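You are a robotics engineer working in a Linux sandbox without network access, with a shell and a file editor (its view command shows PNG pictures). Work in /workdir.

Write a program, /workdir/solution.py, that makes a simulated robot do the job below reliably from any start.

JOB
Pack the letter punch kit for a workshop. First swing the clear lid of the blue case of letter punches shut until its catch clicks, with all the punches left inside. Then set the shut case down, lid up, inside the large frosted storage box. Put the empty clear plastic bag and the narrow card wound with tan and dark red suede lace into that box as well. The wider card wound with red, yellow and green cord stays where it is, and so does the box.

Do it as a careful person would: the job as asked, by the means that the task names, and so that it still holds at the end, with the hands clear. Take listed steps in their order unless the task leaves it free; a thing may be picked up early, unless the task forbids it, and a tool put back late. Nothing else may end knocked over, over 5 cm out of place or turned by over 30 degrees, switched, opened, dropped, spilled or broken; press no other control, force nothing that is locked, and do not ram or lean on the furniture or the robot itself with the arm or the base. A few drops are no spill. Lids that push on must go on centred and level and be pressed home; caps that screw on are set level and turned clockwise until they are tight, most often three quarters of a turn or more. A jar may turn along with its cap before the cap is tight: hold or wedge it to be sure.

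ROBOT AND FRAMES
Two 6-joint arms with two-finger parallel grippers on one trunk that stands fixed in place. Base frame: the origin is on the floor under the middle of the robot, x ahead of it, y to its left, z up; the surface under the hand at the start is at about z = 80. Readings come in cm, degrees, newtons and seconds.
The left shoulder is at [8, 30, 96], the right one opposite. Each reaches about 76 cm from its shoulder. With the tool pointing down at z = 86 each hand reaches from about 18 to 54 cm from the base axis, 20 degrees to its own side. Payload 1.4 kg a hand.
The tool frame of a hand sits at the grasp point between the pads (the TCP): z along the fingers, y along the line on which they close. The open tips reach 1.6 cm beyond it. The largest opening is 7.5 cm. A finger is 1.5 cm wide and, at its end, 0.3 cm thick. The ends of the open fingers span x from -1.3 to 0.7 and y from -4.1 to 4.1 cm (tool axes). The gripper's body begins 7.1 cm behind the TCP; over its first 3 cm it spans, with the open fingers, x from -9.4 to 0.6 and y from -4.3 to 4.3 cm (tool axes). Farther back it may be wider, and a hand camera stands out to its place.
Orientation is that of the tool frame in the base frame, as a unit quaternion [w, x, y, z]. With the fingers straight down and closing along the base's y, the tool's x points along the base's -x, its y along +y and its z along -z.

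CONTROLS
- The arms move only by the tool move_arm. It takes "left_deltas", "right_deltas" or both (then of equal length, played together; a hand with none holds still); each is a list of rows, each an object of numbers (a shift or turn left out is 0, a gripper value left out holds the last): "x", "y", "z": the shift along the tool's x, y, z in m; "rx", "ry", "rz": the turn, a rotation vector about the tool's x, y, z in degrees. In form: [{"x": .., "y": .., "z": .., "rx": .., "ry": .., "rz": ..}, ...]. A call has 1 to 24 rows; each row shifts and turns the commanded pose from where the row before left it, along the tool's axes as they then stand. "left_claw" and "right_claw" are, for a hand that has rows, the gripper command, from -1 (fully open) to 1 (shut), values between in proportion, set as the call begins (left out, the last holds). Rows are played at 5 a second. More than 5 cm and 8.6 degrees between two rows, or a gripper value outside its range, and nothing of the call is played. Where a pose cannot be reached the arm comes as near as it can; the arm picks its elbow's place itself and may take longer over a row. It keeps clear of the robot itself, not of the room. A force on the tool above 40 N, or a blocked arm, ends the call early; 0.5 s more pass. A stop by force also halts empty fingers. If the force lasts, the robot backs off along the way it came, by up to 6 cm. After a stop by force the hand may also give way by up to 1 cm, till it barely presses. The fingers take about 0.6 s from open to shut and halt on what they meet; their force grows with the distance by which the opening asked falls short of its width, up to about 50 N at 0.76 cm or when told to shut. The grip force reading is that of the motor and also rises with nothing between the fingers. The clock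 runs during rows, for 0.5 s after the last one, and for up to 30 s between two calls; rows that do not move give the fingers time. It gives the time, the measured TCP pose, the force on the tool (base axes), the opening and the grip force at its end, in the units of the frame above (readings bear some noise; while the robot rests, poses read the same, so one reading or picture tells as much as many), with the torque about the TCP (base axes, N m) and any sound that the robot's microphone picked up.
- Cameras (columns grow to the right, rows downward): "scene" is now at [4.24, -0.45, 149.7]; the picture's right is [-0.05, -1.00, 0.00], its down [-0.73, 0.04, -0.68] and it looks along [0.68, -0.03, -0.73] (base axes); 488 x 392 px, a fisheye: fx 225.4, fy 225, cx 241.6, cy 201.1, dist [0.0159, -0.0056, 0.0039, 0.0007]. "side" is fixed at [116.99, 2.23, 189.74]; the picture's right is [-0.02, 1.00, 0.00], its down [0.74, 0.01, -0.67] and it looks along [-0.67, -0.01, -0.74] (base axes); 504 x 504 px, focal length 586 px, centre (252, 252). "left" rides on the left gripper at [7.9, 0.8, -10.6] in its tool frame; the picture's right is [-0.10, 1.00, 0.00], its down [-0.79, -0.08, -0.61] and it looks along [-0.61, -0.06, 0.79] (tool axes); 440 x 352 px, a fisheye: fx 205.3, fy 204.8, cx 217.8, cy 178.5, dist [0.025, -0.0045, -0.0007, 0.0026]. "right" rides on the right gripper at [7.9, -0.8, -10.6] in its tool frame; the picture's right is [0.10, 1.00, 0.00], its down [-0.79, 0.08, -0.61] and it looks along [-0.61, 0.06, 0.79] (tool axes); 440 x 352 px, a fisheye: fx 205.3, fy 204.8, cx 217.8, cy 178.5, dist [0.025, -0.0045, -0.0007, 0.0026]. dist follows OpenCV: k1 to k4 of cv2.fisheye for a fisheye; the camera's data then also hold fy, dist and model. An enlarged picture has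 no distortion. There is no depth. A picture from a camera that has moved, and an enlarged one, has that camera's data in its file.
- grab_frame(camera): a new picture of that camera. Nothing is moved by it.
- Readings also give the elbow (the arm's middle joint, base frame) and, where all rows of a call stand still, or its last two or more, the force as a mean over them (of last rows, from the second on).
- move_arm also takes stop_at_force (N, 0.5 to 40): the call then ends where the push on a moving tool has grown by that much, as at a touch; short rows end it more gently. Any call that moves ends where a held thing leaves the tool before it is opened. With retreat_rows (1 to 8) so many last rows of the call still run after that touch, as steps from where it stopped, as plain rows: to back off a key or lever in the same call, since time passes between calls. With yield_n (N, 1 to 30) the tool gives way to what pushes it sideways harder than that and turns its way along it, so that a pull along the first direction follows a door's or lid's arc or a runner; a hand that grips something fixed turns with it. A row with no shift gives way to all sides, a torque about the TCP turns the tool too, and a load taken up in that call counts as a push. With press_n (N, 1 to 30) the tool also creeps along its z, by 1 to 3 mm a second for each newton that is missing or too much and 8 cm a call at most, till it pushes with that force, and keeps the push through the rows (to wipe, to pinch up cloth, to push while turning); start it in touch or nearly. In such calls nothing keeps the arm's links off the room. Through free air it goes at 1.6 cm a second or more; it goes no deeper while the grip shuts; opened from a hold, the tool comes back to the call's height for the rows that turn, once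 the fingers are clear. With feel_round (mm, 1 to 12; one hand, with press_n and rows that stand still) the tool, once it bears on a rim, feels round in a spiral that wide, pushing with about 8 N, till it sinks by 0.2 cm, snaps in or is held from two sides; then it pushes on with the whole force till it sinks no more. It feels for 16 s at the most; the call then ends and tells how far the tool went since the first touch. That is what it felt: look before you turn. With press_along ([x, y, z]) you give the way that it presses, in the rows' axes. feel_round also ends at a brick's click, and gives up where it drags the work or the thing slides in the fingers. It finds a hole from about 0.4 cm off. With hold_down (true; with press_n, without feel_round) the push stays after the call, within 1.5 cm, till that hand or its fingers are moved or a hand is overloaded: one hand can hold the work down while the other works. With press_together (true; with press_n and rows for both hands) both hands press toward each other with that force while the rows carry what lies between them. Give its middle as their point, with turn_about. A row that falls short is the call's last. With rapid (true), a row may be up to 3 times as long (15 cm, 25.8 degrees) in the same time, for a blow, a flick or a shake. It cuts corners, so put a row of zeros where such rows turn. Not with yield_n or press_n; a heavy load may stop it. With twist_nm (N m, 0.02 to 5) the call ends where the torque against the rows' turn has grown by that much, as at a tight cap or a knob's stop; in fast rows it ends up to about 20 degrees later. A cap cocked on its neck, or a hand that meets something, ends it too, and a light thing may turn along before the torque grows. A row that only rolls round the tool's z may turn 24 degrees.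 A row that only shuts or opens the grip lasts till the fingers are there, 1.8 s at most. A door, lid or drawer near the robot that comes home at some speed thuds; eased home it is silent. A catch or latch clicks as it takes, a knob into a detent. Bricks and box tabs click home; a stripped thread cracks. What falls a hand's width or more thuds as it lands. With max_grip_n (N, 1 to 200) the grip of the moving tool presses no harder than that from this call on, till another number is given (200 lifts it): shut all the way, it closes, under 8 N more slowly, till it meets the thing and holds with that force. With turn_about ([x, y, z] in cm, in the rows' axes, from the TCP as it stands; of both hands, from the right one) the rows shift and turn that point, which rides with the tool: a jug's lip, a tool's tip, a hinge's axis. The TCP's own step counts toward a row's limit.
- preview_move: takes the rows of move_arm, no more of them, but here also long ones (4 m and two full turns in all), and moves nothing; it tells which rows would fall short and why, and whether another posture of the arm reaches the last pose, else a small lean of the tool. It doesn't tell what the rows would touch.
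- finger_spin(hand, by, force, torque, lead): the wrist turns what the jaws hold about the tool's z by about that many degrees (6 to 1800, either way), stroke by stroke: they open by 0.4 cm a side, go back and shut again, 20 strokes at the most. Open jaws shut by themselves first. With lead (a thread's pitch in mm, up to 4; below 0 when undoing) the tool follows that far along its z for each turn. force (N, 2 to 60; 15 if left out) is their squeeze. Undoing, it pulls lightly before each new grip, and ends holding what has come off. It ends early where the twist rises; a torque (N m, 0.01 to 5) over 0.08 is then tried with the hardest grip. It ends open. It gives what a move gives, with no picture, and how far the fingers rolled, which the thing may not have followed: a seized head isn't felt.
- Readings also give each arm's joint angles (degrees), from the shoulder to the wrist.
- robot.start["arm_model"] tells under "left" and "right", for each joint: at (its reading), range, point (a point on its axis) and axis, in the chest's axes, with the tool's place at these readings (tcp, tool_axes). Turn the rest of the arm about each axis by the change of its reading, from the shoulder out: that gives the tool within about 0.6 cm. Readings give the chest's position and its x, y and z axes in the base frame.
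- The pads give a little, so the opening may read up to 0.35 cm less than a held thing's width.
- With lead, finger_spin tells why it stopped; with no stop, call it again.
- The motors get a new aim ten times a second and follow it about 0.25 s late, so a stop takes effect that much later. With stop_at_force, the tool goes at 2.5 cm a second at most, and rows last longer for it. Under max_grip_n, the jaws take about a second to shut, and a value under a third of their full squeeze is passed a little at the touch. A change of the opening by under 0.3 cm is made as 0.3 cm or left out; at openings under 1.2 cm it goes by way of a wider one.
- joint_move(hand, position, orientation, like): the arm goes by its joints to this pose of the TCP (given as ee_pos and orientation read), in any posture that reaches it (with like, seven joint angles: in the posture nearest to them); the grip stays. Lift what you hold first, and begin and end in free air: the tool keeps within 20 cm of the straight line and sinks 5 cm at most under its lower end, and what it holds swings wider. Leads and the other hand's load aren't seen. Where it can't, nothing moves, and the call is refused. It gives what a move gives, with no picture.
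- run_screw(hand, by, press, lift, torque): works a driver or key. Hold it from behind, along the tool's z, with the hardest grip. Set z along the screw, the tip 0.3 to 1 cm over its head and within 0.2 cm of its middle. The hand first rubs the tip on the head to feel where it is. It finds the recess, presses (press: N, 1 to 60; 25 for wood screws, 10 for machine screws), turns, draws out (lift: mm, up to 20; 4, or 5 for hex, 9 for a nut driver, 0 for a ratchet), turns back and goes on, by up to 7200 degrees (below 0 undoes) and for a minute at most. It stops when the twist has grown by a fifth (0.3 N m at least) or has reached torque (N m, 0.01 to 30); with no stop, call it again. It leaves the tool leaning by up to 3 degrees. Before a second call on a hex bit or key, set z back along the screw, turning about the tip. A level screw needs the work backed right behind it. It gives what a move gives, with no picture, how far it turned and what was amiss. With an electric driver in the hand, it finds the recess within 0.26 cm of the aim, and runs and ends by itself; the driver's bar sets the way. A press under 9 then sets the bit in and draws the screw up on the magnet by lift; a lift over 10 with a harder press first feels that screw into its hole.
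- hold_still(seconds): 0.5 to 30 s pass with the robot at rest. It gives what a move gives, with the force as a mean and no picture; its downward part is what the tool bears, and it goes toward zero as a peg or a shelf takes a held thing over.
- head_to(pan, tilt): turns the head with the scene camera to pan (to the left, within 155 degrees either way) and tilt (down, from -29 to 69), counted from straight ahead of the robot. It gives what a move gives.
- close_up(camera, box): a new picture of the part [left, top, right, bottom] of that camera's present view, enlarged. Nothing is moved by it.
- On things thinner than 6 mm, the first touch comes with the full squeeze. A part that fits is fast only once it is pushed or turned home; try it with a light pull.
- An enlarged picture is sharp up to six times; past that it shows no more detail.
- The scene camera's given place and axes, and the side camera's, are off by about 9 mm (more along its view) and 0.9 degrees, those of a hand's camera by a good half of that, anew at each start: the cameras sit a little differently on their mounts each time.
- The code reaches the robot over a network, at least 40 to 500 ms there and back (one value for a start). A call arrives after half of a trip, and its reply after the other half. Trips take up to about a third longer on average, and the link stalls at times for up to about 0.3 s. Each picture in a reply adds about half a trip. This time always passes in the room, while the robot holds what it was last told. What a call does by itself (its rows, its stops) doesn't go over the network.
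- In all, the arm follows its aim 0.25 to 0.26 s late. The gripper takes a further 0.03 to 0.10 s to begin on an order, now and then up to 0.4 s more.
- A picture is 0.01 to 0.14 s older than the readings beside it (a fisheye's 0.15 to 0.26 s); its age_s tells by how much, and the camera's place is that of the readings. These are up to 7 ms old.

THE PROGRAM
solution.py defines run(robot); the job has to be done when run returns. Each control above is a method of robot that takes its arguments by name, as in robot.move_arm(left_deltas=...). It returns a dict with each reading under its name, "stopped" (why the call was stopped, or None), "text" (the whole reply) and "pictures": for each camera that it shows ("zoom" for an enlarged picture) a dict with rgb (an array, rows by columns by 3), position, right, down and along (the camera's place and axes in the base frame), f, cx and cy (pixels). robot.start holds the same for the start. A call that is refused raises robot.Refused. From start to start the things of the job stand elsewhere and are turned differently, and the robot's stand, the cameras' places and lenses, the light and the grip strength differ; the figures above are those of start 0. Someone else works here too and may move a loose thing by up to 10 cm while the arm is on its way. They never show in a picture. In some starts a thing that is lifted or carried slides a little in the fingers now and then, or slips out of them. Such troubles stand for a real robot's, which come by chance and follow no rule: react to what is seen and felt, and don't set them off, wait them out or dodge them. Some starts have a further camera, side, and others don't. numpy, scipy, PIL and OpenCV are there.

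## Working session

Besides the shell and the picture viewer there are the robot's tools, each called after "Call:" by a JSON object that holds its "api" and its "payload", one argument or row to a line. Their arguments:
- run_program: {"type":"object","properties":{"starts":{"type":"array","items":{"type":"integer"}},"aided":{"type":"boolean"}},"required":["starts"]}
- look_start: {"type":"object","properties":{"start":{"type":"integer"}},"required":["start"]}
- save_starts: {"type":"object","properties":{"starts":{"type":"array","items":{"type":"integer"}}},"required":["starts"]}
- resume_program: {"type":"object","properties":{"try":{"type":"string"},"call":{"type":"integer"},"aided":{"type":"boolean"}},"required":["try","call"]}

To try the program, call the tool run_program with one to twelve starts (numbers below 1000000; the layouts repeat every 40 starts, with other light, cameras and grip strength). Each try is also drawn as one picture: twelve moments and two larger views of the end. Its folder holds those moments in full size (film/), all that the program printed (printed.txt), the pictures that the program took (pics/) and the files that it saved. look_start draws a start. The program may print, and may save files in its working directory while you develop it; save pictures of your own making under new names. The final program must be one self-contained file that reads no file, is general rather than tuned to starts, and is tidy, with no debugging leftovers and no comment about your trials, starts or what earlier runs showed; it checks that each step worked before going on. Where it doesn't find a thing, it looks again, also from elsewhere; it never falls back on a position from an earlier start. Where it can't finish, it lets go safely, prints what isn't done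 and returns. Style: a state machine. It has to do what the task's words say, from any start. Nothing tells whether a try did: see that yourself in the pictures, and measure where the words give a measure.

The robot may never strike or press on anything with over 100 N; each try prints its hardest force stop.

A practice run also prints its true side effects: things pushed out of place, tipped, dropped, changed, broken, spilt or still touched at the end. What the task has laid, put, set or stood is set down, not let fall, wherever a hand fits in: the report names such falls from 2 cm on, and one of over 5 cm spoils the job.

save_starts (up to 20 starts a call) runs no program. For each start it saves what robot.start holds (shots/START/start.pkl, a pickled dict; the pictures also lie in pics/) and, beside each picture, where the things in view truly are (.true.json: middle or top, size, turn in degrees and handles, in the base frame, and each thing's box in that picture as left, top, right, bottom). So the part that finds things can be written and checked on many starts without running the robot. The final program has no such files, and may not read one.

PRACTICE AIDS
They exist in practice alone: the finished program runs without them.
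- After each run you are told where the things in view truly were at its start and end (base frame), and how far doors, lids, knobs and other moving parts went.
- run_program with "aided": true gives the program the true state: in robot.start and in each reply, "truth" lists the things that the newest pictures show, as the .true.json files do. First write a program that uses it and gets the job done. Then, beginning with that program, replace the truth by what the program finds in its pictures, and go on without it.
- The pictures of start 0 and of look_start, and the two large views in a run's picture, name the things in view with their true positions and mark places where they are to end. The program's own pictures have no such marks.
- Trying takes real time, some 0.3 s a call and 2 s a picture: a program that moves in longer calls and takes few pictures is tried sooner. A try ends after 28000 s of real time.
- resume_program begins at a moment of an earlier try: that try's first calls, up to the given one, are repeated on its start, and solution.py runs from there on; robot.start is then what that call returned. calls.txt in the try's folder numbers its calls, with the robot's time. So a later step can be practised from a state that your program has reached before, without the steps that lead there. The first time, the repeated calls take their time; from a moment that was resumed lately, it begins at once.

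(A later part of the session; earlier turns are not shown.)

Call:
{"api": "run_program", "payload": {
  "starts": [112,117,119,123,124,125,126,127,128,129,130,131],
  "aided": true
}}

```text
start 112: the program ran to its end; ended at 610 s after 332 calls; force stops 0; side effects: none; picture: runs/022_start112/film.png
truly, at the start (base frame, cm): punch case lid middle [54.1, 0.0, 85.7], turned to 105.0 degrees (shut 0.0, open 105.0); letter punch case middle [47.3, 0.0, 81.4], turned -90.0 degrees; frosted storage box top [46.9, -31.8, 80.3], turned -109.0 degrees; clear cord bag middle [47.5, 19.0, 81.2]; frosted storage box middle [46.9, -31.8, 85.2], turned -109.0 degrees; suede lace card middle [50.8, 41.1, 81.2], turned 105.0 degrees; letter punch middle [45.5, 7.5, 82.6], turned -90.0 degrees; letter punch middle [47.5, 7.5, 82.6], turned -90.0 degrees; letter punch middle [49.5, 7.5, 82.6], turned -90.0 degrees; letter punch middle [45.5, 6.0, 82.6], turned -90.0 degrees; letter punch middle [47.5, 6.0, 82.6], turned -90.0 degrees; letter punch middle [49.5, 6.0, 82.6], turned -90.0 degrees; letter punch middle [45.5, 4.5, 82.6], turned -90.0 degrees; letter punch middle [47.5, 4.5, 82.6], turned -90.0 degrees; letter punch middle [45.5, -7.5, 82.6], turned -90.0 degrees; letter punch middle [49.5, 4.5, 82.6], turned -90.0 degrees
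truly, at the end (base frame, cm): punch case lid middle [50.1, -25.9, 85.1], turned to -0.0 degrees (shut 0.0, open 105.0); letter punch case middle [50.3, -25.9, 81.8], turned 70.0 degrees; frosted storage box top [46.9, -31.8, 80.3], turned -109.0 degrees; clear cord bag middle [44.8, -40.4, 80.9]; frosted storage box middle [46.9, -31.8, 85.2], turned -109.0 degrees; suede lace card middle [43.1, -40.2, 81.9], turned 158.0 degrees
truly, parts that move: punch case lid turns from 0 (shut) to 105 (open) degrees: 105 at the start, -0 to 105 on the way, -0 at the end; coil winder crank turns from 0 (shut) to 360 (open) degrees: 0 at the start, 0 to 0 on the way, 0 at the end; copper wire reel turns from 0 (shut) to 360 (open) degrees: 0 at the start, 0 to 0 on the way, 0 at the end; spray bottle trigger turns from 0 (shut) to 20 (open) degrees: -0 at the start, -0 to -0 on the way, -0 at the end
The kit is packed.

start 117: the program ran to its end; ended at 602 s after 331 calls; force stops 0; side effects: none; picture: runs/022_start117/film.png
truly, at the start (base frame, cm): punch case lid middle [49.1, 5.0, 85.7], turned to 105.0 degrees (shut 0.0, open 105.0); letter punch case middle [42.3, 5.0, 81.4], turned -90.0 degrees; frosted storage box top [37.2, -22.7, 80.3], turned -86.0 degrees; clear cord bag middle [42.5, 24.0, 81.2]; frosted storage box middle [37.2, -22.7, 85.2], turned -86.0 degrees; suede lace card middle [48.4, 50.3, 81.2], turned -80.0 degrees; letter punch middle [40.5, 12.5, 82.6], turned -90.0 degrees; letter punch middle [42.5, 12.5, 82.6], turned -90.0 degrees; letter punch middle [44.5, 12.5, 82.6], turned -90.0 degrees; letter punch middle [40.5, 11.0, 82.6], turned -90.0 degrees; letter punch middle [42.5, 11.0, 82.6], turned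 -90.0 degrees; letter punch middle [44.5, 11.0, 82.6], turned -90.0 degrees; letter punch middle [40.5, 9.5, 82.6], turned -90.0 degrees; letter punch middle [42.5, 9.5, 82.6], turned -90.0 degrees; letter punch middle [44.5, 9.5, 82.6], turned -90.0 degrees; letter punch middle [40.5, 8.0, 82.6], turned -90.0 degrees
truly, at the end (base frame, cm): punch case lid middle [36.9, -16.7, 85.1], turned to -0.0 degrees (shut 0.0, open 105.0); letter punch case middle [37.1, -16.7, 81.8], turned 93.0 degrees; clear cord bag middle [36.5, -31.1, 80.9]; frosted storage box middle [37.2, -22.7, 85.2], turned -86.0 degrees; suede lace card middle [37.3, -32.2, 81.9], turned -177.0 degrees
truly, parts that move: punch case lid turns from 0 (shut) to 105 (open) degrees: 105 at the start, -0 to 105 on the way, -0 at the end; coil winder crank turns from 0 (shut) to 360 (open) degrees: 0 at the start, 0 to 0 on the way, 0 at the end; copper wire reel turns from 0 (shut) to 360 (open) degrees: 0 at the start, 0 to 0 on the way, 0 at the end; spray bottle trigger turns from 0 (shut) to 20 (open) degrees: -0 at the start, -0 to -0 on the way, -0 at the end; ultrasonic cleaner lid turns from 0 (shut) to 98 (open) degrees: -0 at the start, -0 to -0 on the way, -0 at the end
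The kit is packed.

start 119: the program ran to its end; ended at 1904 s after 929 calls; force stops 0; side effects: none; picture: runs/022_start119/film.png
truly, at the start (base frame, cm): punch case lid middle [49.1, 5.0, 85.7], turned to 105.0 degrees (shut 0.0, open 105.0); letter punch case middle [42.3, 5.0, 81.4], turned -90.0 degrees; frosted storage box top [39.8, -25.3, 80.3], turned -88.0 degrees; clear cord bag middle [42.5, 24.0, 81.2]; frosted storage box middle [39.8, -25.3, 85.2], turned -88.0 degrees; suede lace card middle [37.9, 48.1, 81.2], turned -123.0 degrees; letter punch middle [40.5, 12.5, 82.6], turned -90.0 degrees; letter punch middle [42.5, 12.5, 82.6], turned -90.0 degrees; letter punch middle [44.5, 12.5, 82.6], turned -90.0 degrees; letter punch middle [40.5, 11.0, 82.6], turned -90.0 degrees; letter punch middle [42.5, 11.0, 82.6], turned -90.0 degrees; letter punch middle [44.5, 11.0, 82.6], turned -90.0 degrees; letter punch middle [40.5, 9.5, 82.6], turned -90.0 degrees; letter punch middle [42.5, 9.5, 82.6], turned -90.0 degrees; letter punch middle [44.5, 9.5, 82.6], turned -90.0 degrees; letter punch middle [40.5, 8.0, 82.6], turned -90.0 degrees
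truly, at the end (base frame, cm): punch case lid middle [39.1, -21.7, 85.1], turned to -0.0 degrees (shut 0.0, open 105.0); letter punch case middle [38.9, -21.8, 81.8], turned -88.0 degrees; frosted storage box top [39.1, -28.1, 80.3], turned -88.0 degrees; clear cord bag middle [36.8, -37.8, 80.9]; frosted storage box middle [39.1, -28.1, 85.2], turned -88.0 degrees; suede lace card middle [39.7, -38.0, 81.9], turned 180.0 degrees; letter punch middle [37.4, -29.4, 83.0], turned -88.0 degrees; letter punch middle [37.3, -27.9, 83.0], turned -88.0 degrees; letter punch middle [39.4, -29.3, 83.0], turned -88.0 degrees; letter punch middle [37.3, -26.4, 83.0], turned -88.0 degrees
truly, parts that move: punch case lid turns from 0 (shut) to 105 (open) degrees: 105 at the start, -0 to 105 on the way, -0 at the end; coil winder crank turns from 0 (shut) to 360 (open) degrees: 0 at the start, 0 to 0 on the way, 0 at the end; copper wire reel turns from 0 (shut) to 360 (open) degrees: 0 at the start, 0 to 0 on the way, 0 at the end; spray bottle trigger turns from 0 (shut) to 20 (open) degrees: -0 at the start, -0 to -0 on the way, -0 at the end
The bag could not be moved.
Not done: the bag was not seen in the box

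start 123: the program ran to its end; ended at 544 s after 270 calls; force stops 0; side effects: none; picture: runs/022_start123/film.png
truly, at the start (base frame, cm): punch case lid middle [49.1, -15.0, 85.7], turned to 105.0 degrees (shut 0.0, open 105.0); letter punch case middle [42.3, -15.0, 81.4], turned -90.0 degrees; frosted storage box top [37.8, -55.5, 80.3], turned 85.0 degrees; clear cord bag middle [42.5, 4.0, 81.2]; frosted storage box middle [37.8, -55.5, 85.2], turned 85.0 degrees; suede lace card middle [48.9, 23.7, 81.2], turned 69.0 degrees; letter punch middle [40.5, -22.5, 82.6], turned -90.0 degrees; letter punch middle [42.5, -22.5, 82.6], turned -90.0 degrees; letter punch middle [40.5, -21.0, 82.6], turned -90.0 degrees; letter punch middle [42.5, -21.0, 82.6], turned -90.0 degrees; letter punch middle [40.5, -19.5, 82.6], turned -90.0 degrees; letter punch middle [42.5, -19.5, 82.6], turned -90.0 degrees; letter punch middle [44.5, -19.5, 82.6], turned -90.0 degrees; letter punch middle [40.5, -18.0, 82.6], turned -90.0 degrees; letter punch middle [42.5, -18.0, 82.6], turned -90.0 degrees; letter punch middle [44.5, -18.0, 82.6], turned -90.0 degrees
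truly, at the end (base frame, cm): punch case lid middle [36.5, -61.7, 85.1], turned to -0.0 degrees (shut 0.0, open 105.0); letter punch case middle [36.7, -61.7, 81.8], turned 84.0 degrees; frosted storage box top [37.8, -55.5, 80.3], turned 85.0 degrees; clear cord bag middle [39.2, -47.6, 81.0]; frosted storage box middle [37.8, -55.5, 85.2], turned 85.0 degrees; suede lace card middle [38.3, -45.8, 81.8], turned 170.0 degrees; letter punch middle [35.2, -54.0, 83.0], turned 84.0 degrees; letter punch middle [35.1, -55.5, 83.0], turned 84.0 degrees; letter punch middle [37.2, -54.2, 83.0], turned 84.0 degrees; letter punch middle [37.1, -55.7, 83.0], turned 84.0 degrees; letter punch middle [37.0, -57.2, 83.0], turned 84.0 degrees; letter punch middle [39.3, -54.4, 83.0], turned 84.0 degrees; letter punch middle [39.1, -55.9, 83.0], turned 84.0 degrees; letter punch middle [39.0, -57.4, 83.0], turned 84.0 degrees
truly, parts that move: punch case lid turns from 0 (shut) to 105 (open) degrees: 105 at the start, -0 to 105 on the way, -0 at the end; coil winder crank turns from 0 (shut) to 360 (open) degrees: 0 at the start, 0 to 0 on the way, 0 at the end; copper wire reel turns from 0 (shut) to 360 (open) degrees: 0 at the start, 0 to 0 on the way, 0 at the end; spray bottle trigger turns from 0 (shut) to 20 (open) degrees: -0 at the start, -0 to -0 on the way, -0 at the end
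The kit is packed.

start 124: the program ran to its end; ended at 665 s after 336 calls; force stops 0; side effects: none; picture: runs/022_start124/film.png
truly, at the start (base frame, cm): punch case lid middle [49.1, 5.0, 85.7], turned to 105.0 degrees (shut 0.0, open 105.0); letter punch case middle [42.3, 5.0, 81.4], turned -90.0 degrees; frosted storage box top [38.6, -25.6, 80.3], turned -72.0 degrees; clear cord bag middle [42.5, 24.0, 81.2]; frosted storage box middle [38.6, -25.6, 85.2], turned -72.0 degrees; suede lace card middle [50.0, 43.0, 81.2], turned 178.0 degrees; letter punch middle [40.5, 12.5, 82.6], turned -90.0 degrees; letter punch middle [42.5, 12.5, 82.6], turned -90.0 degrees; letter punch middle [44.5, 12.5, 82.6], turned -90.0 degrees; letter punch middle [40.5, 11.0, 82.6], turned -90.0 degrees; letter punch middle [42.5, 11.0, 82.6], turned -90.0 degrees; letter punch middle [44.5, 11.0, 82.6], turned -90.0 degrees; letter punch middle [40.5, 9.5, 82.6], turned -90.0 degrees; letter punch middle [42.5, 9.5, 82.6], turned -90.0 degrees; letter punch middle [44.5, 9.5, 82.6], turned -90.0 degrees; letter punch middle [40.5, 8.0, 82.6], turned -90.0 degrees
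truly, at the end (base frame, cm): punch case lid middle [37.5, -19.3, 85.1], turned to -0.0 degrees (shut 0.0, open 105.0); letter punch case middle [37.3, -19.3, 81.8], turned -72.0 degrees; clear cord bag middle [38.5, -35.0, 81.0]; frosted storage box middle [38.5, -25.6, 85.2], turned -71.0 degrees; suede lace card middle [40.5, -34.9, 81.9], turned -164.0 degrees
truly, parts that move: punch case lid turns from 0 (shut) to 105 (open) degrees: 105 at the start, -0 to 105 on the way, -0 at the end; coil winder crank turns from 0 (shut) to 360 (open) degrees: 0 at the start, 0 to 0 on the way, 0 at the end; copper wire reel turns from 0 (shut) to 360 (open) degrees: 0 at the start, 0 to 0 on the way, 0 at the end; spray bottle trigger turns from 0 (shut) to 20 (open) degrees: -0 at the start, -0 to -0 on the way, -0 at the end; ultrasonic cleaner lid turns from 0 (shut) to 98 (open) degrees: -0 at the start, -0 to -0 on the way, -0 at the end; ultrasonic cleaner start key slides from 0 (shut) to 2 (open) mm: -0 at the start, -0 to -0 on the way, -0 at the end
The kit is packed.

start 125: the program ran to its end; ended at 670 s after 332 calls; force stops 0; side effects: none; picture: runs/022_start125/film.png
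truly, at the start (base frame, cm): punch case lid middle [49.1, 5.0, 85.7], turned to 105.0 degrees (shut 0.0, open 105.0); letter punch case middle [42.3, 5.0, 81.4], turned -90.0 degrees; frosted storage box top [39.5, -27.2, 80.3], turned 106.0 degrees; clear cord bag middle [42.5, 24.0, 81.2]; frosted storage box middle [39.5, -27.2, 85.2], turned 106.0 degrees; suede lace card middle [38.3, 45.8, 81.2], turned -118.0 degrees; letter punch middle [40.5, 12.5, 82.6], turned -90.0 degrees; letter punch middle [42.5, 12.5, 82.6], turned -90.0 degrees; letter punch middle [44.5, 12.5, 82.6], turned -90.0 degrees; letter punch middle [40.5, 11.0, 82.6], turned -90.0 degrees; letter punch middle [42.5, 11.0, 82.6], turned -90.0 degrees; letter punch middle [44.5, 11.0, 82.6], turned -90.0 degrees; letter punch middle [40.5, 9.5, 82.6], turned -90.0 degrees; letter punch middle [42.5, 9.5, 82.6], turned -90.0 degrees; letter punch middle [44.5, 9.5, 82.6], turned -90.0 degrees; letter punch middle [40.5, 8.0, 82.6], turned -90.0 degrees
truly, at the end (base frame, cm): punch case lid middle [41.9, -33.0, 85.1], turned to -0.0 degrees (shut 0.0, open 105.0); letter punch case middle [41.8, -33.1, 81.8], turned -73.0 degrees; frosted storage box top [39.5, -27.2, 80.3], turned 106.0 degrees; clear cord bag middle [37.9, -18.8, 80.8]; frosted storage box middle [39.5, -27.2, 85.2], turned 106.0 degrees; suede lace card middle [36.1, -18.7, 81.8], turned 12.0 degrees; letter punch middle [42.3, -40.8, 83.0], turned -73.0 degrees; letter punch middle [39.2, -30.8, 83.0], turned -73.0 degrees; letter punch middle [38.8, -29.3, 83.0], turned -73.0 degrees
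truly, parts that move: punch case lid turns from 0 (shut) to 105 (open) degrees: 105 at the start, -0 to 105 on the way, -0 at the end; coil winder crank turns from 0 (shut) to 360 (open) degrees: 0 at the start, 0 to 0 on the way, 0 at the end; copper wire reel turns from 0 (shut) to 360 (open) degrees: 0 at the start, 0 to 0 on the way, 0 at the end; spray bottle trigger turns from 0 (shut) to 20 (open) degrees: -0 at the start, -0 to -0 on the way, -0 at the end
The kit is packed.

start 126: the program ran to its end; ended at 438 s after 216 calls; force stops 0; side effects: none; picture: runs/022_start126/film.png
truly, at the start (base frame, cm): punch case lid middle [49.1, -5.0, 85.7], turned to 105.0 degrees (shut 0.0, open 105.0); letter punch case middle [42.3, -5.0, 81.4], turned -90.0 degrees; frosted storage box top [40.1, -44.4, 80.3], turned -121.0 degrees; clear cord bag middle [42.5, 14.0, 81.2]; frosted storage box middle [40.1, -44.4, 85.2], turned -121.0 degrees; suede lace card middle [34.4, 28.0, 81.2], turned 37.0 degrees; letter punch middle [40.5, -12.5, 82.6], turned -90.0 degrees; letter punch middle [42.5, -12.5, 82.6], turned -90.0 degrees; letter punch middle [40.5, -11.0, 82.6], turned -90.0 degrees; letter punch middle [44.5, -12.5, 82.6], turned -90.0 degrees; letter punch middle [42.5, -11.0, 82.6], turned -90.0 degrees; letter punch middle [40.5, -9.5, 82.6], turned -90.0 degrees; letter punch middle [44.5, -11.0, 82.6], turned -90.0 degrees; letter punch middle [42.5, -9.5, 82.6], turned -90.0 degrees; letter punch middle [40.5, -8.0, 82.6], turned -90.0 degrees; letter punch middle [44.5, -9.5, 82.6], turned -90.0 degrees
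truly, at the end (base frame, cm): punch case lid middle [36.6, -49.1, 85.1], turned to -0.0 degrees (shut 0.0, open 105.0); letter punch case middle [36.7, -49.2, 81.8], turned 58.0 degrees; frosted storage box top [40.1, -44.4, 80.3], turned -121.0 degrees; clear cord bag middle [45.2, -36.3, 80.8]; frosted storage box middle [40.1, -44.4, 85.2], turned -121.0 degrees; suede lace card middle [45.0, -37.4, 81.8], turned -34.0 degrees; letter punch middle [30.9, -54.4, 83.0], turned 58.0 degrees; letter punch middle [31.7, -53.2, 83.0], turned 58.0 degrees; letter punch middle [32.5, -51.9, 83.0], turned 58.0 degrees; letter punch middle [32.6, -55.5, 83.0], turned 58.0 degrees; letter punch middle [33.2, -50.6, 83.0], turned 58.0 degrees; letter punch middle [34.0, -49.3, 83.0], turned 58.0 degrees; letter punch middle [34.3, -56.6, 83.0], turned 58.0 degrees; letter punch middle [34.8, -48.0, 83.0], turned 58.0 degrees; letter punch middle [35.6, -46.8, 83.0], turned 58.0 degrees; letter punch middle [36.4, -45.5, 83.0], turned 58.0 degrees
truly, parts that move: punch case lid turns from 0 (shut) to 105 (open) degrees: 105 at the start, -0 to 105 on the way, -0 at the end; coil winder crank turns from 0 (shut) to 360 (open) degrees: 0 at the start, 0 to 0 on the way, 0 at the end; copper wire reel turns from 0 (shut) to 360 (open) degrees: 0 at the start, 0 to 0 on the way, 0 at the end
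The kit is packed.

start 127: the program ran to its end; ended at 656 s after 286 calls; force stops 0; side effects: none; picture: runs/022_start127/film.png
truly, at the start (base frame, cm): punch case lid middle [49.1, 5.0, 85.7], turned to 105.0 degrees (shut 0.0, open 105.0); letter punch case middle [42.3, 5.0, 81.4], turned -90.0 degrees; frosted storage box top [37.7, -22.8, 80.3], turned -86.0 degrees; clear cord bag middle [42.5, 24.0, 81.2]; frosted storage box middle [37.7, -22.8, 85.2], turned -86.0 degrees; suede lace card middle [47.9, 49.5, 81.2], turned -175.0 degrees; letter punch middle [40.5, 12.5, 82.6], turned -90.0 degrees; letter punch middle [42.5, 12.5, 82.6], turned -90.0 degrees; letter punch middle [44.5, 12.5, 82.6], turned -90.0 degrees; letter punch middle [40.5, 11.0, 82.6], turned -90.0 degrees; letter punch middle [42.5, 11.0, 82.6], turned -90.0 degrees; letter punch middle [44.5, 11.0, 82.6], turned -90.0 degrees; letter punch middle [40.5, 9.5, 82.6], turned -90.0 degrees; letter punch middle [42.5, 9.5, 82.6], turned -90.0 degrees; letter punch middle [44.5, 9.5, 82.6], turned -90.0 degrees; letter punch middle [40.5, 8.0, 82.6], turned -90.0 degrees
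truly, at the end (base frame, cm): punch case lid middle [42.2, 5.8, 84.7], turned to -0.0 degrees (shut 0.0, open 105.0); letter punch case middle [42.3, 5.7, 81.4], turned 35.0 degrees; frosted storage box top [37.7, -22.8, 80.3], turned -86.0 degrees; clear cord bag middle [42.5, 24.0, 81.2]; frosted storage box middle [37.7, -22.8, 85.2], turned -86.0 degrees; suede lace card middle [47.9, 49.5, 81.2], turned -175.0 degrees
truly, parts that move: punch case lid turns from 0 (shut) to 105 (open) degrees: 105 at the start, -0 to 105 on the way, -0 at the end; coil winder crank turns from 0 (shut) to 360 (open) degrees: 0 at the start, 0 to 0 on the way, 0 at the end; copper wire reel turns from 0 (shut) to 360 (open) degrees: 0 at the start, 0 to 0 on the way, 0 at the end
The case could not be moved.
Not done: the case was not seen in the box; the bag was not seen in the box; the card was not seen in the box

start 128: the program ran to its end; ended at 444 s after 224 calls; force stops 0; side effects: none; picture: runs/022_start128/film.png
truly, at the start (base frame, cm): punch case lid middle [44.1, 0.0, 85.7], turned to 105.0 degrees (shut 0.0, open 105.0); letter punch case middle [37.3, 0.0, 81.4], turned -90.0 degrees; frosted storage box top [37.1, -28.7, 80.3], turned 102.0 degrees; clear cord bag middle [37.5, 19.0, 81.2]; frosted storage box middle [37.1, -28.7, 85.2], turned 102.0 degrees; suede lace card middle [31.4, 43.2, 81.2], turned -143.0 degrees; letter punch middle [39.5, 7.5, 82.6], turned -90.0 degrees; letter punch middle [37.5, 7.5, 82.6], turned -90.0 degrees; letter punch middle [39.5, -7.5, 82.6], turned -90.0 degrees; letter punch middle [37.5, -7.5, 82.6], turned -90.0 degrees; letter punch middle [35.5, 7.5, 82.6], turned -90.0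 degrees; letter punch middle [35.5, -7.5, 82.6], turned -90.0 degrees; copper ring middle [57.2, 44.5, 80.7], turned -90.0 degrees; letter punch middle [39.5, 6.0, 82.6], turned -90.0 degrees; letter punch middle [37.5, 6.0, 82.6], turned -90.0 degrees; letter punch middle [39.5, -6.0, 82.6], turned -90.0 degrees
truly, at the end (base frame, cm): punch case lid middle [36.0, -22.2, 85.1], turned to -0.0 degrees (shut 0.0, open 105.0); letter punch case middle [36.2, -22.2, 81.8], turned 102.0 degrees; frosted storage box top [37.1, -28.7, 80.3], turned 102.0 degrees; clear cord bag middle [40.1, -37.8, 80.7]; frosted storage box middle [37.1, -28.7, 85.2], turned 102.0 degrees; suede lace card middle [38.9, -37.7, 81.8], turned 13.0 degrees; letter punch middle [35.6, -30.0, 83.0], turned 102.0 degrees; letter punch middle [35.2, -28.5, 83.0], turned 102.0 degrees; letter punch middle [34.9, -27.1, 83.0], turned 102.0 degrees; letter punch middle [34.6, -25.6, 83.0], turned 102.0 degrees; letter punch middle [34.3, -24.1, 83.0], turned 102.0 degrees
truly, parts that move: punch case lid turns from 0 (shut) to 105 (open) degrees: 105 at the start, -0 to 105 on the way, -0 at the end; spray bottle trigger turns from 0 (shut) to 20 (open) degrees: -0 at the start, -0 to -0 on the way, -0 at the end; ultrasonic cleaner start key slides from 0 (shut) to 2 (open) mm: -0 at the start, -0 to -0 on the way, -0 at the end; coil winder crank turns from 0 (shut) to 360 (open) degrees: 0 at the start, 0 to 0 on the way, 0 at the end; copper wire reel turns from 0 (shut) to 360 (open) degrees: 0 at the start, 0 to 0 on the way, 0 at the end
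The kit is packed.

start 129: the program ran to its end; ended at 510 s after 266 calls; force stops 0; side effects: none; picture: runs/022_start129/film.png
truly, at the start (base frame, cm): punch case lid middle [44.1, 5.0, 85.7], turned to 105.0 degrees (shut 0.0, open 105.0); letter punch case middle [37.3, 5.0, 81.4], turned -90.0 degrees; frosted storage box top [36.6, -28.3, 80.3], turned -84.0 degrees; clear cord bag middle [37.5, 24.0, 81.2]; frosted storage box middle [36.6, -28.3, 85.2], turned -84.0 degrees; suede lace card middle [31.6, 43.2, 81.2], turned 54.0 degrees; letter punch middle [39.5, 12.5, 82.6], turned -90.0 degrees; letter punch middle [37.5, 12.5, 82.6], turned -90.0 degrees; letter punch middle [35.5, 12.5, 82.6], turned -90.0 degrees; letter punch middle [39.5, 11.0, 82.6], turned -90.0 degrees; letter punch middle [37.5, 11.0, 82.6], turned -90.0 degrees; letter punch middle [35.5, 11.0, 82.6], turned -90.0 degrees; letter punch middle [39.5, 9.5, 82.6], turned -90.0 degrees; letter punch middle [37.5, 9.5, 82.6], turned -90.0 degrees; letter punch middle [35.5, 9.5, 82.6], turned -90.0 degrees; letter punch middle [39.5, 8.0, 82.6], turned -90.0 degrees
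truly, at the end (base frame, cm): punch case lid middle [35.9, -22.7, 85.1], turned to -0.0 degrees (shut 0.0, open 105.0); letter punch case middle [35.7, -22.7, 81.8], turned -84.0 degrees; frosted storage box top [36.6, -28.3, 80.3], turned -84.0 degrees; clear cord bag middle [40.5, -38.0, 81.0]; frosted storage box middle [36.6, -28.3, 85.2], turned -84.0 degrees; suede lace card middle [37.3, -38.0, 81.7], turned 6.0 degrees; letter punch middle [34.8, -30.4, 83.0], turned -84.0 degrees; letter punch middle [34.6, -28.9, 83.0], turned -84.0 degrees; letter punch middle [34.4, -27.4, 83.0], turned -84.0 degrees; letter punch middle [36.8, -30.2, 83.0], turned -84.0 degrees; letter punch middle [36.6, -28.7, 83.0], turned -84.0 degrees; letter punch middle [34.3, -25.9, 83.0], turned -84.0 degrees; letter punch middle [34.1, -24.4, 83.0], turned -84.0 degrees; letter punch middle [38.7, -30.0, 83.0], turned -84.0 degrees; letter punch middle [38.6, -28.5, 83.0], turned -84.0 degrees; letter punch middle [34.0, -22.9, 83.0], turned -84.0 degrees
truly, parts that move: punch case lid turns from 0 (shut) to 105 (open) degrees: 105 at the start, -0 to 105 on the way, -0 at the end; coil winder crank turns from 0 (shut) to 360 (open) degrees: 0 at the start, 0 to 0 on the way, 0 at the end; copper wire reel turns from 0 (shut) to 360 (open) degrees: 0 at the start, 0 to 0 on the way, 0 at the end; ultrasonic cleaner start key slides from 0 (shut) to 2 (open) mm: -0 at the start, -0 to -0 on the way, -0 at the end
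The kit is packed.

start 130: the program ran to its end; ended at 526 s after 266 calls; force stops 0; side effects: none; picture: runs/022_start130/film.png
truly, at the start (base frame, cm): punch case lid middle [54.1, 0.0, 85.7], turned to 105.0 degrees (shut 0.0, open 105.0); letter punch case middle [47.3, 0.0, 81.4], turned -90.0 degrees; frosted storage box top [45.6, -38.7, 80.3], turned -79.0 degrees; clear cord bag middle [47.5, 19.0, 81.2]; frosted storage box middle [45.6, -38.7, 85.2], turned -79.0 degrees; suede lace card middle [39.1, 42.3, 81.2], turned 70.0 degrees; letter punch middle [45.5, 7.5, 82.6], turned -90.0 degrees; letter punch middle [45.5, -7.5, 82.6], turned -90.0 degrees; letter punch middle [47.5, 7.5, 82.6], turned -90.0 degrees; letter punch middle [47.5, -7.5, 82.6], turned -90.0 degrees; letter punch middle [49.5, 7.5, 82.6], turned -90.0 degrees; letter punch middle [45.5, 6.0, 82.6], turned -90.0 degrees; letter punch middle [49.5, -7.5, 82.6], turned -90.0 degrees; letter punch middle [45.5, -6.0, 82.6], turned -90.0 degrees; letter punch middle [47.5, 6.0, 82.6], turned -90.0 degrees; letter punch middle [47.5, -6.0, 82.6], turned -90.0 degrees
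truly, at the end (base frame, cm): punch case lid middle [47.7, -45.2, 85.1], turned to -0.0 degrees (shut 0.0, open 105.0); letter punch case middle [47.8, -45.1, 81.8], turned 104.0 degrees; frosted storage box top [45.6, -38.7, 80.3], turned -79.0 degrees; clear cord bag middle [38.8, -30.5, 82.0]; frosted storage box middle [45.6, -38.7, 85.2], turned -79.0 degrees; suede lace card middle [44.1, -30.3, 81.6], turned -173.0 degrees
truly, parts that move: punch case lid turns from 0 (shut) to 105 (open) degrees: 105 at the start, -0 to 105 on the way, -0 at the end; coil winder crank turns from 0 (shut) to 360 (open) degrees: 0 at the start, 0 to 0 on the way, 0 at the end; copper wire reel turns from 0 (shut) to 360 (open) degrees: 0 at the start, 0 to 0 on the way, 0 at the end; spray bottle trigger turns from 0 (shut) to 20 (open) degrees: -0 at the start, -0 to -0 on the way, -0 at the end
The kit is packed.

start 131: the program ran to its end; ended at 475 s after 222 calls; force stops 0; side effects: none; picture: runs/022_start131/film.png
truly, at the start (base frame, cm): punch case lid middle [54.1, -10.0, 85.7], turned to 105.0 degrees (shut 0.0, open 105.0); letter punch case middle [47.3, -10.0, 81.4], turned -90.0 degrees; frosted storage box top [45.4, -38.2, 80.3], turned -109.0 degrees; clear cord bag middle [47.5, 9.0, 81.2]; frosted storage box middle [45.4, -38.2, 85.2], turned -109.0 degrees; suede lace card middle [54.6, 29.3, 81.2], turned 149.0 degrees; letter punch middle [45.5, -17.5, 82.6], turned -90.0 degrees; letter punch middle [45.5, -16.0, 82.6], turned -90.0 degrees; letter punch middle [47.5, -17.5, 82.6], turned -90.0 degrees; letter punch middle [45.5, -14.5, 82.6], turned -90.0 degrees; letter punch middle [47.5, -16.0,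 82.6], turned -90.0 degrees; letter punch middle [45.5, -13.0, 82.6], turned -90.0 degrees; letter punch middle [49.5, -17.5, 82.6], turned -90.0 degrees; letter punch middle [47.5, -14.5, 82.6], turned -90.0 degrees; letter punch middle [49.5, -16.0, 82.6], turned -90.0 degrees; letter punch middle [45.5, -11.5, 82.6], turned -90.0 degrees
truly, at the end (base frame, cm): punch case lid middle [48.1, -31.6, 85.1], turned to -0.0 degrees (shut 0.0, open 105.0); letter punch case middle [48.3, -31.6, 81.8], turned 71.0 degrees; frosted storage box top [45.4, -38.2, 80.3], turned -109.0 degrees; clear cord bag middle [43.1, -45.7, 80.9]; frosted storage box middle [45.4, -38.2, 85.2], turned -109.0 degrees; suede lace card middle [43.1, -45.8, 81.9], turned 156.0 degrees; letter punch middle [43.7, -38.0, 83.0], turned 71.0 degrees
truly, parts that move: punch case lid turns from 0 (shut) to 105 (open) degrees: 105 at the start, -0 to 105 on the way, -0 at the end; coil winder crank turns from 0 (shut) to 360 (open) degrees: 0 at the start, 0 to 0 on the way, 0 at the end; copper wire reel turns from 0 (shut) to 360 (open) degrees: 0 at the start, 0 to 0 on the way, 0 at the end; spray bottle trigger turns from 0 (shut) to 20 (open) degrees: -0 at the start, -0 to -0 on the way, -0 at the end; ultrasonic cleaner lid turns from 0 (shut) to 98 (open) degrees: -0 at the start, -0 to -0 on the way, -0 at the end
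The kit is packed.
```

```bash
cd /workdir; ls runs | tail -30; wc -l dev/src/*.py
```

```text
020_start105
020_start107
020_start108
020_start110
020_start111
020_start92
021_start110
021_start112
021_start113
021_start114
021_start115
021_start116
021_start117
021_start118
021_start119
021_start120
021_start121
021_start122
022_start112
022_start117
022_start119
022_start123
022_start124
022_start125
022_start126
022_start127
022_start128
022_start129
022_start130
022_start131
   89 dev/src/a_geometry.py
  269 dev/src/b_arm.py
  179 dev/src/c_picture.py
  156 dev/src/d_things.py
  283 dev/src/e_plan.py
  267 dev/src/f_eyes.py
  351 dev/src/g_job.py
 1594 total
```

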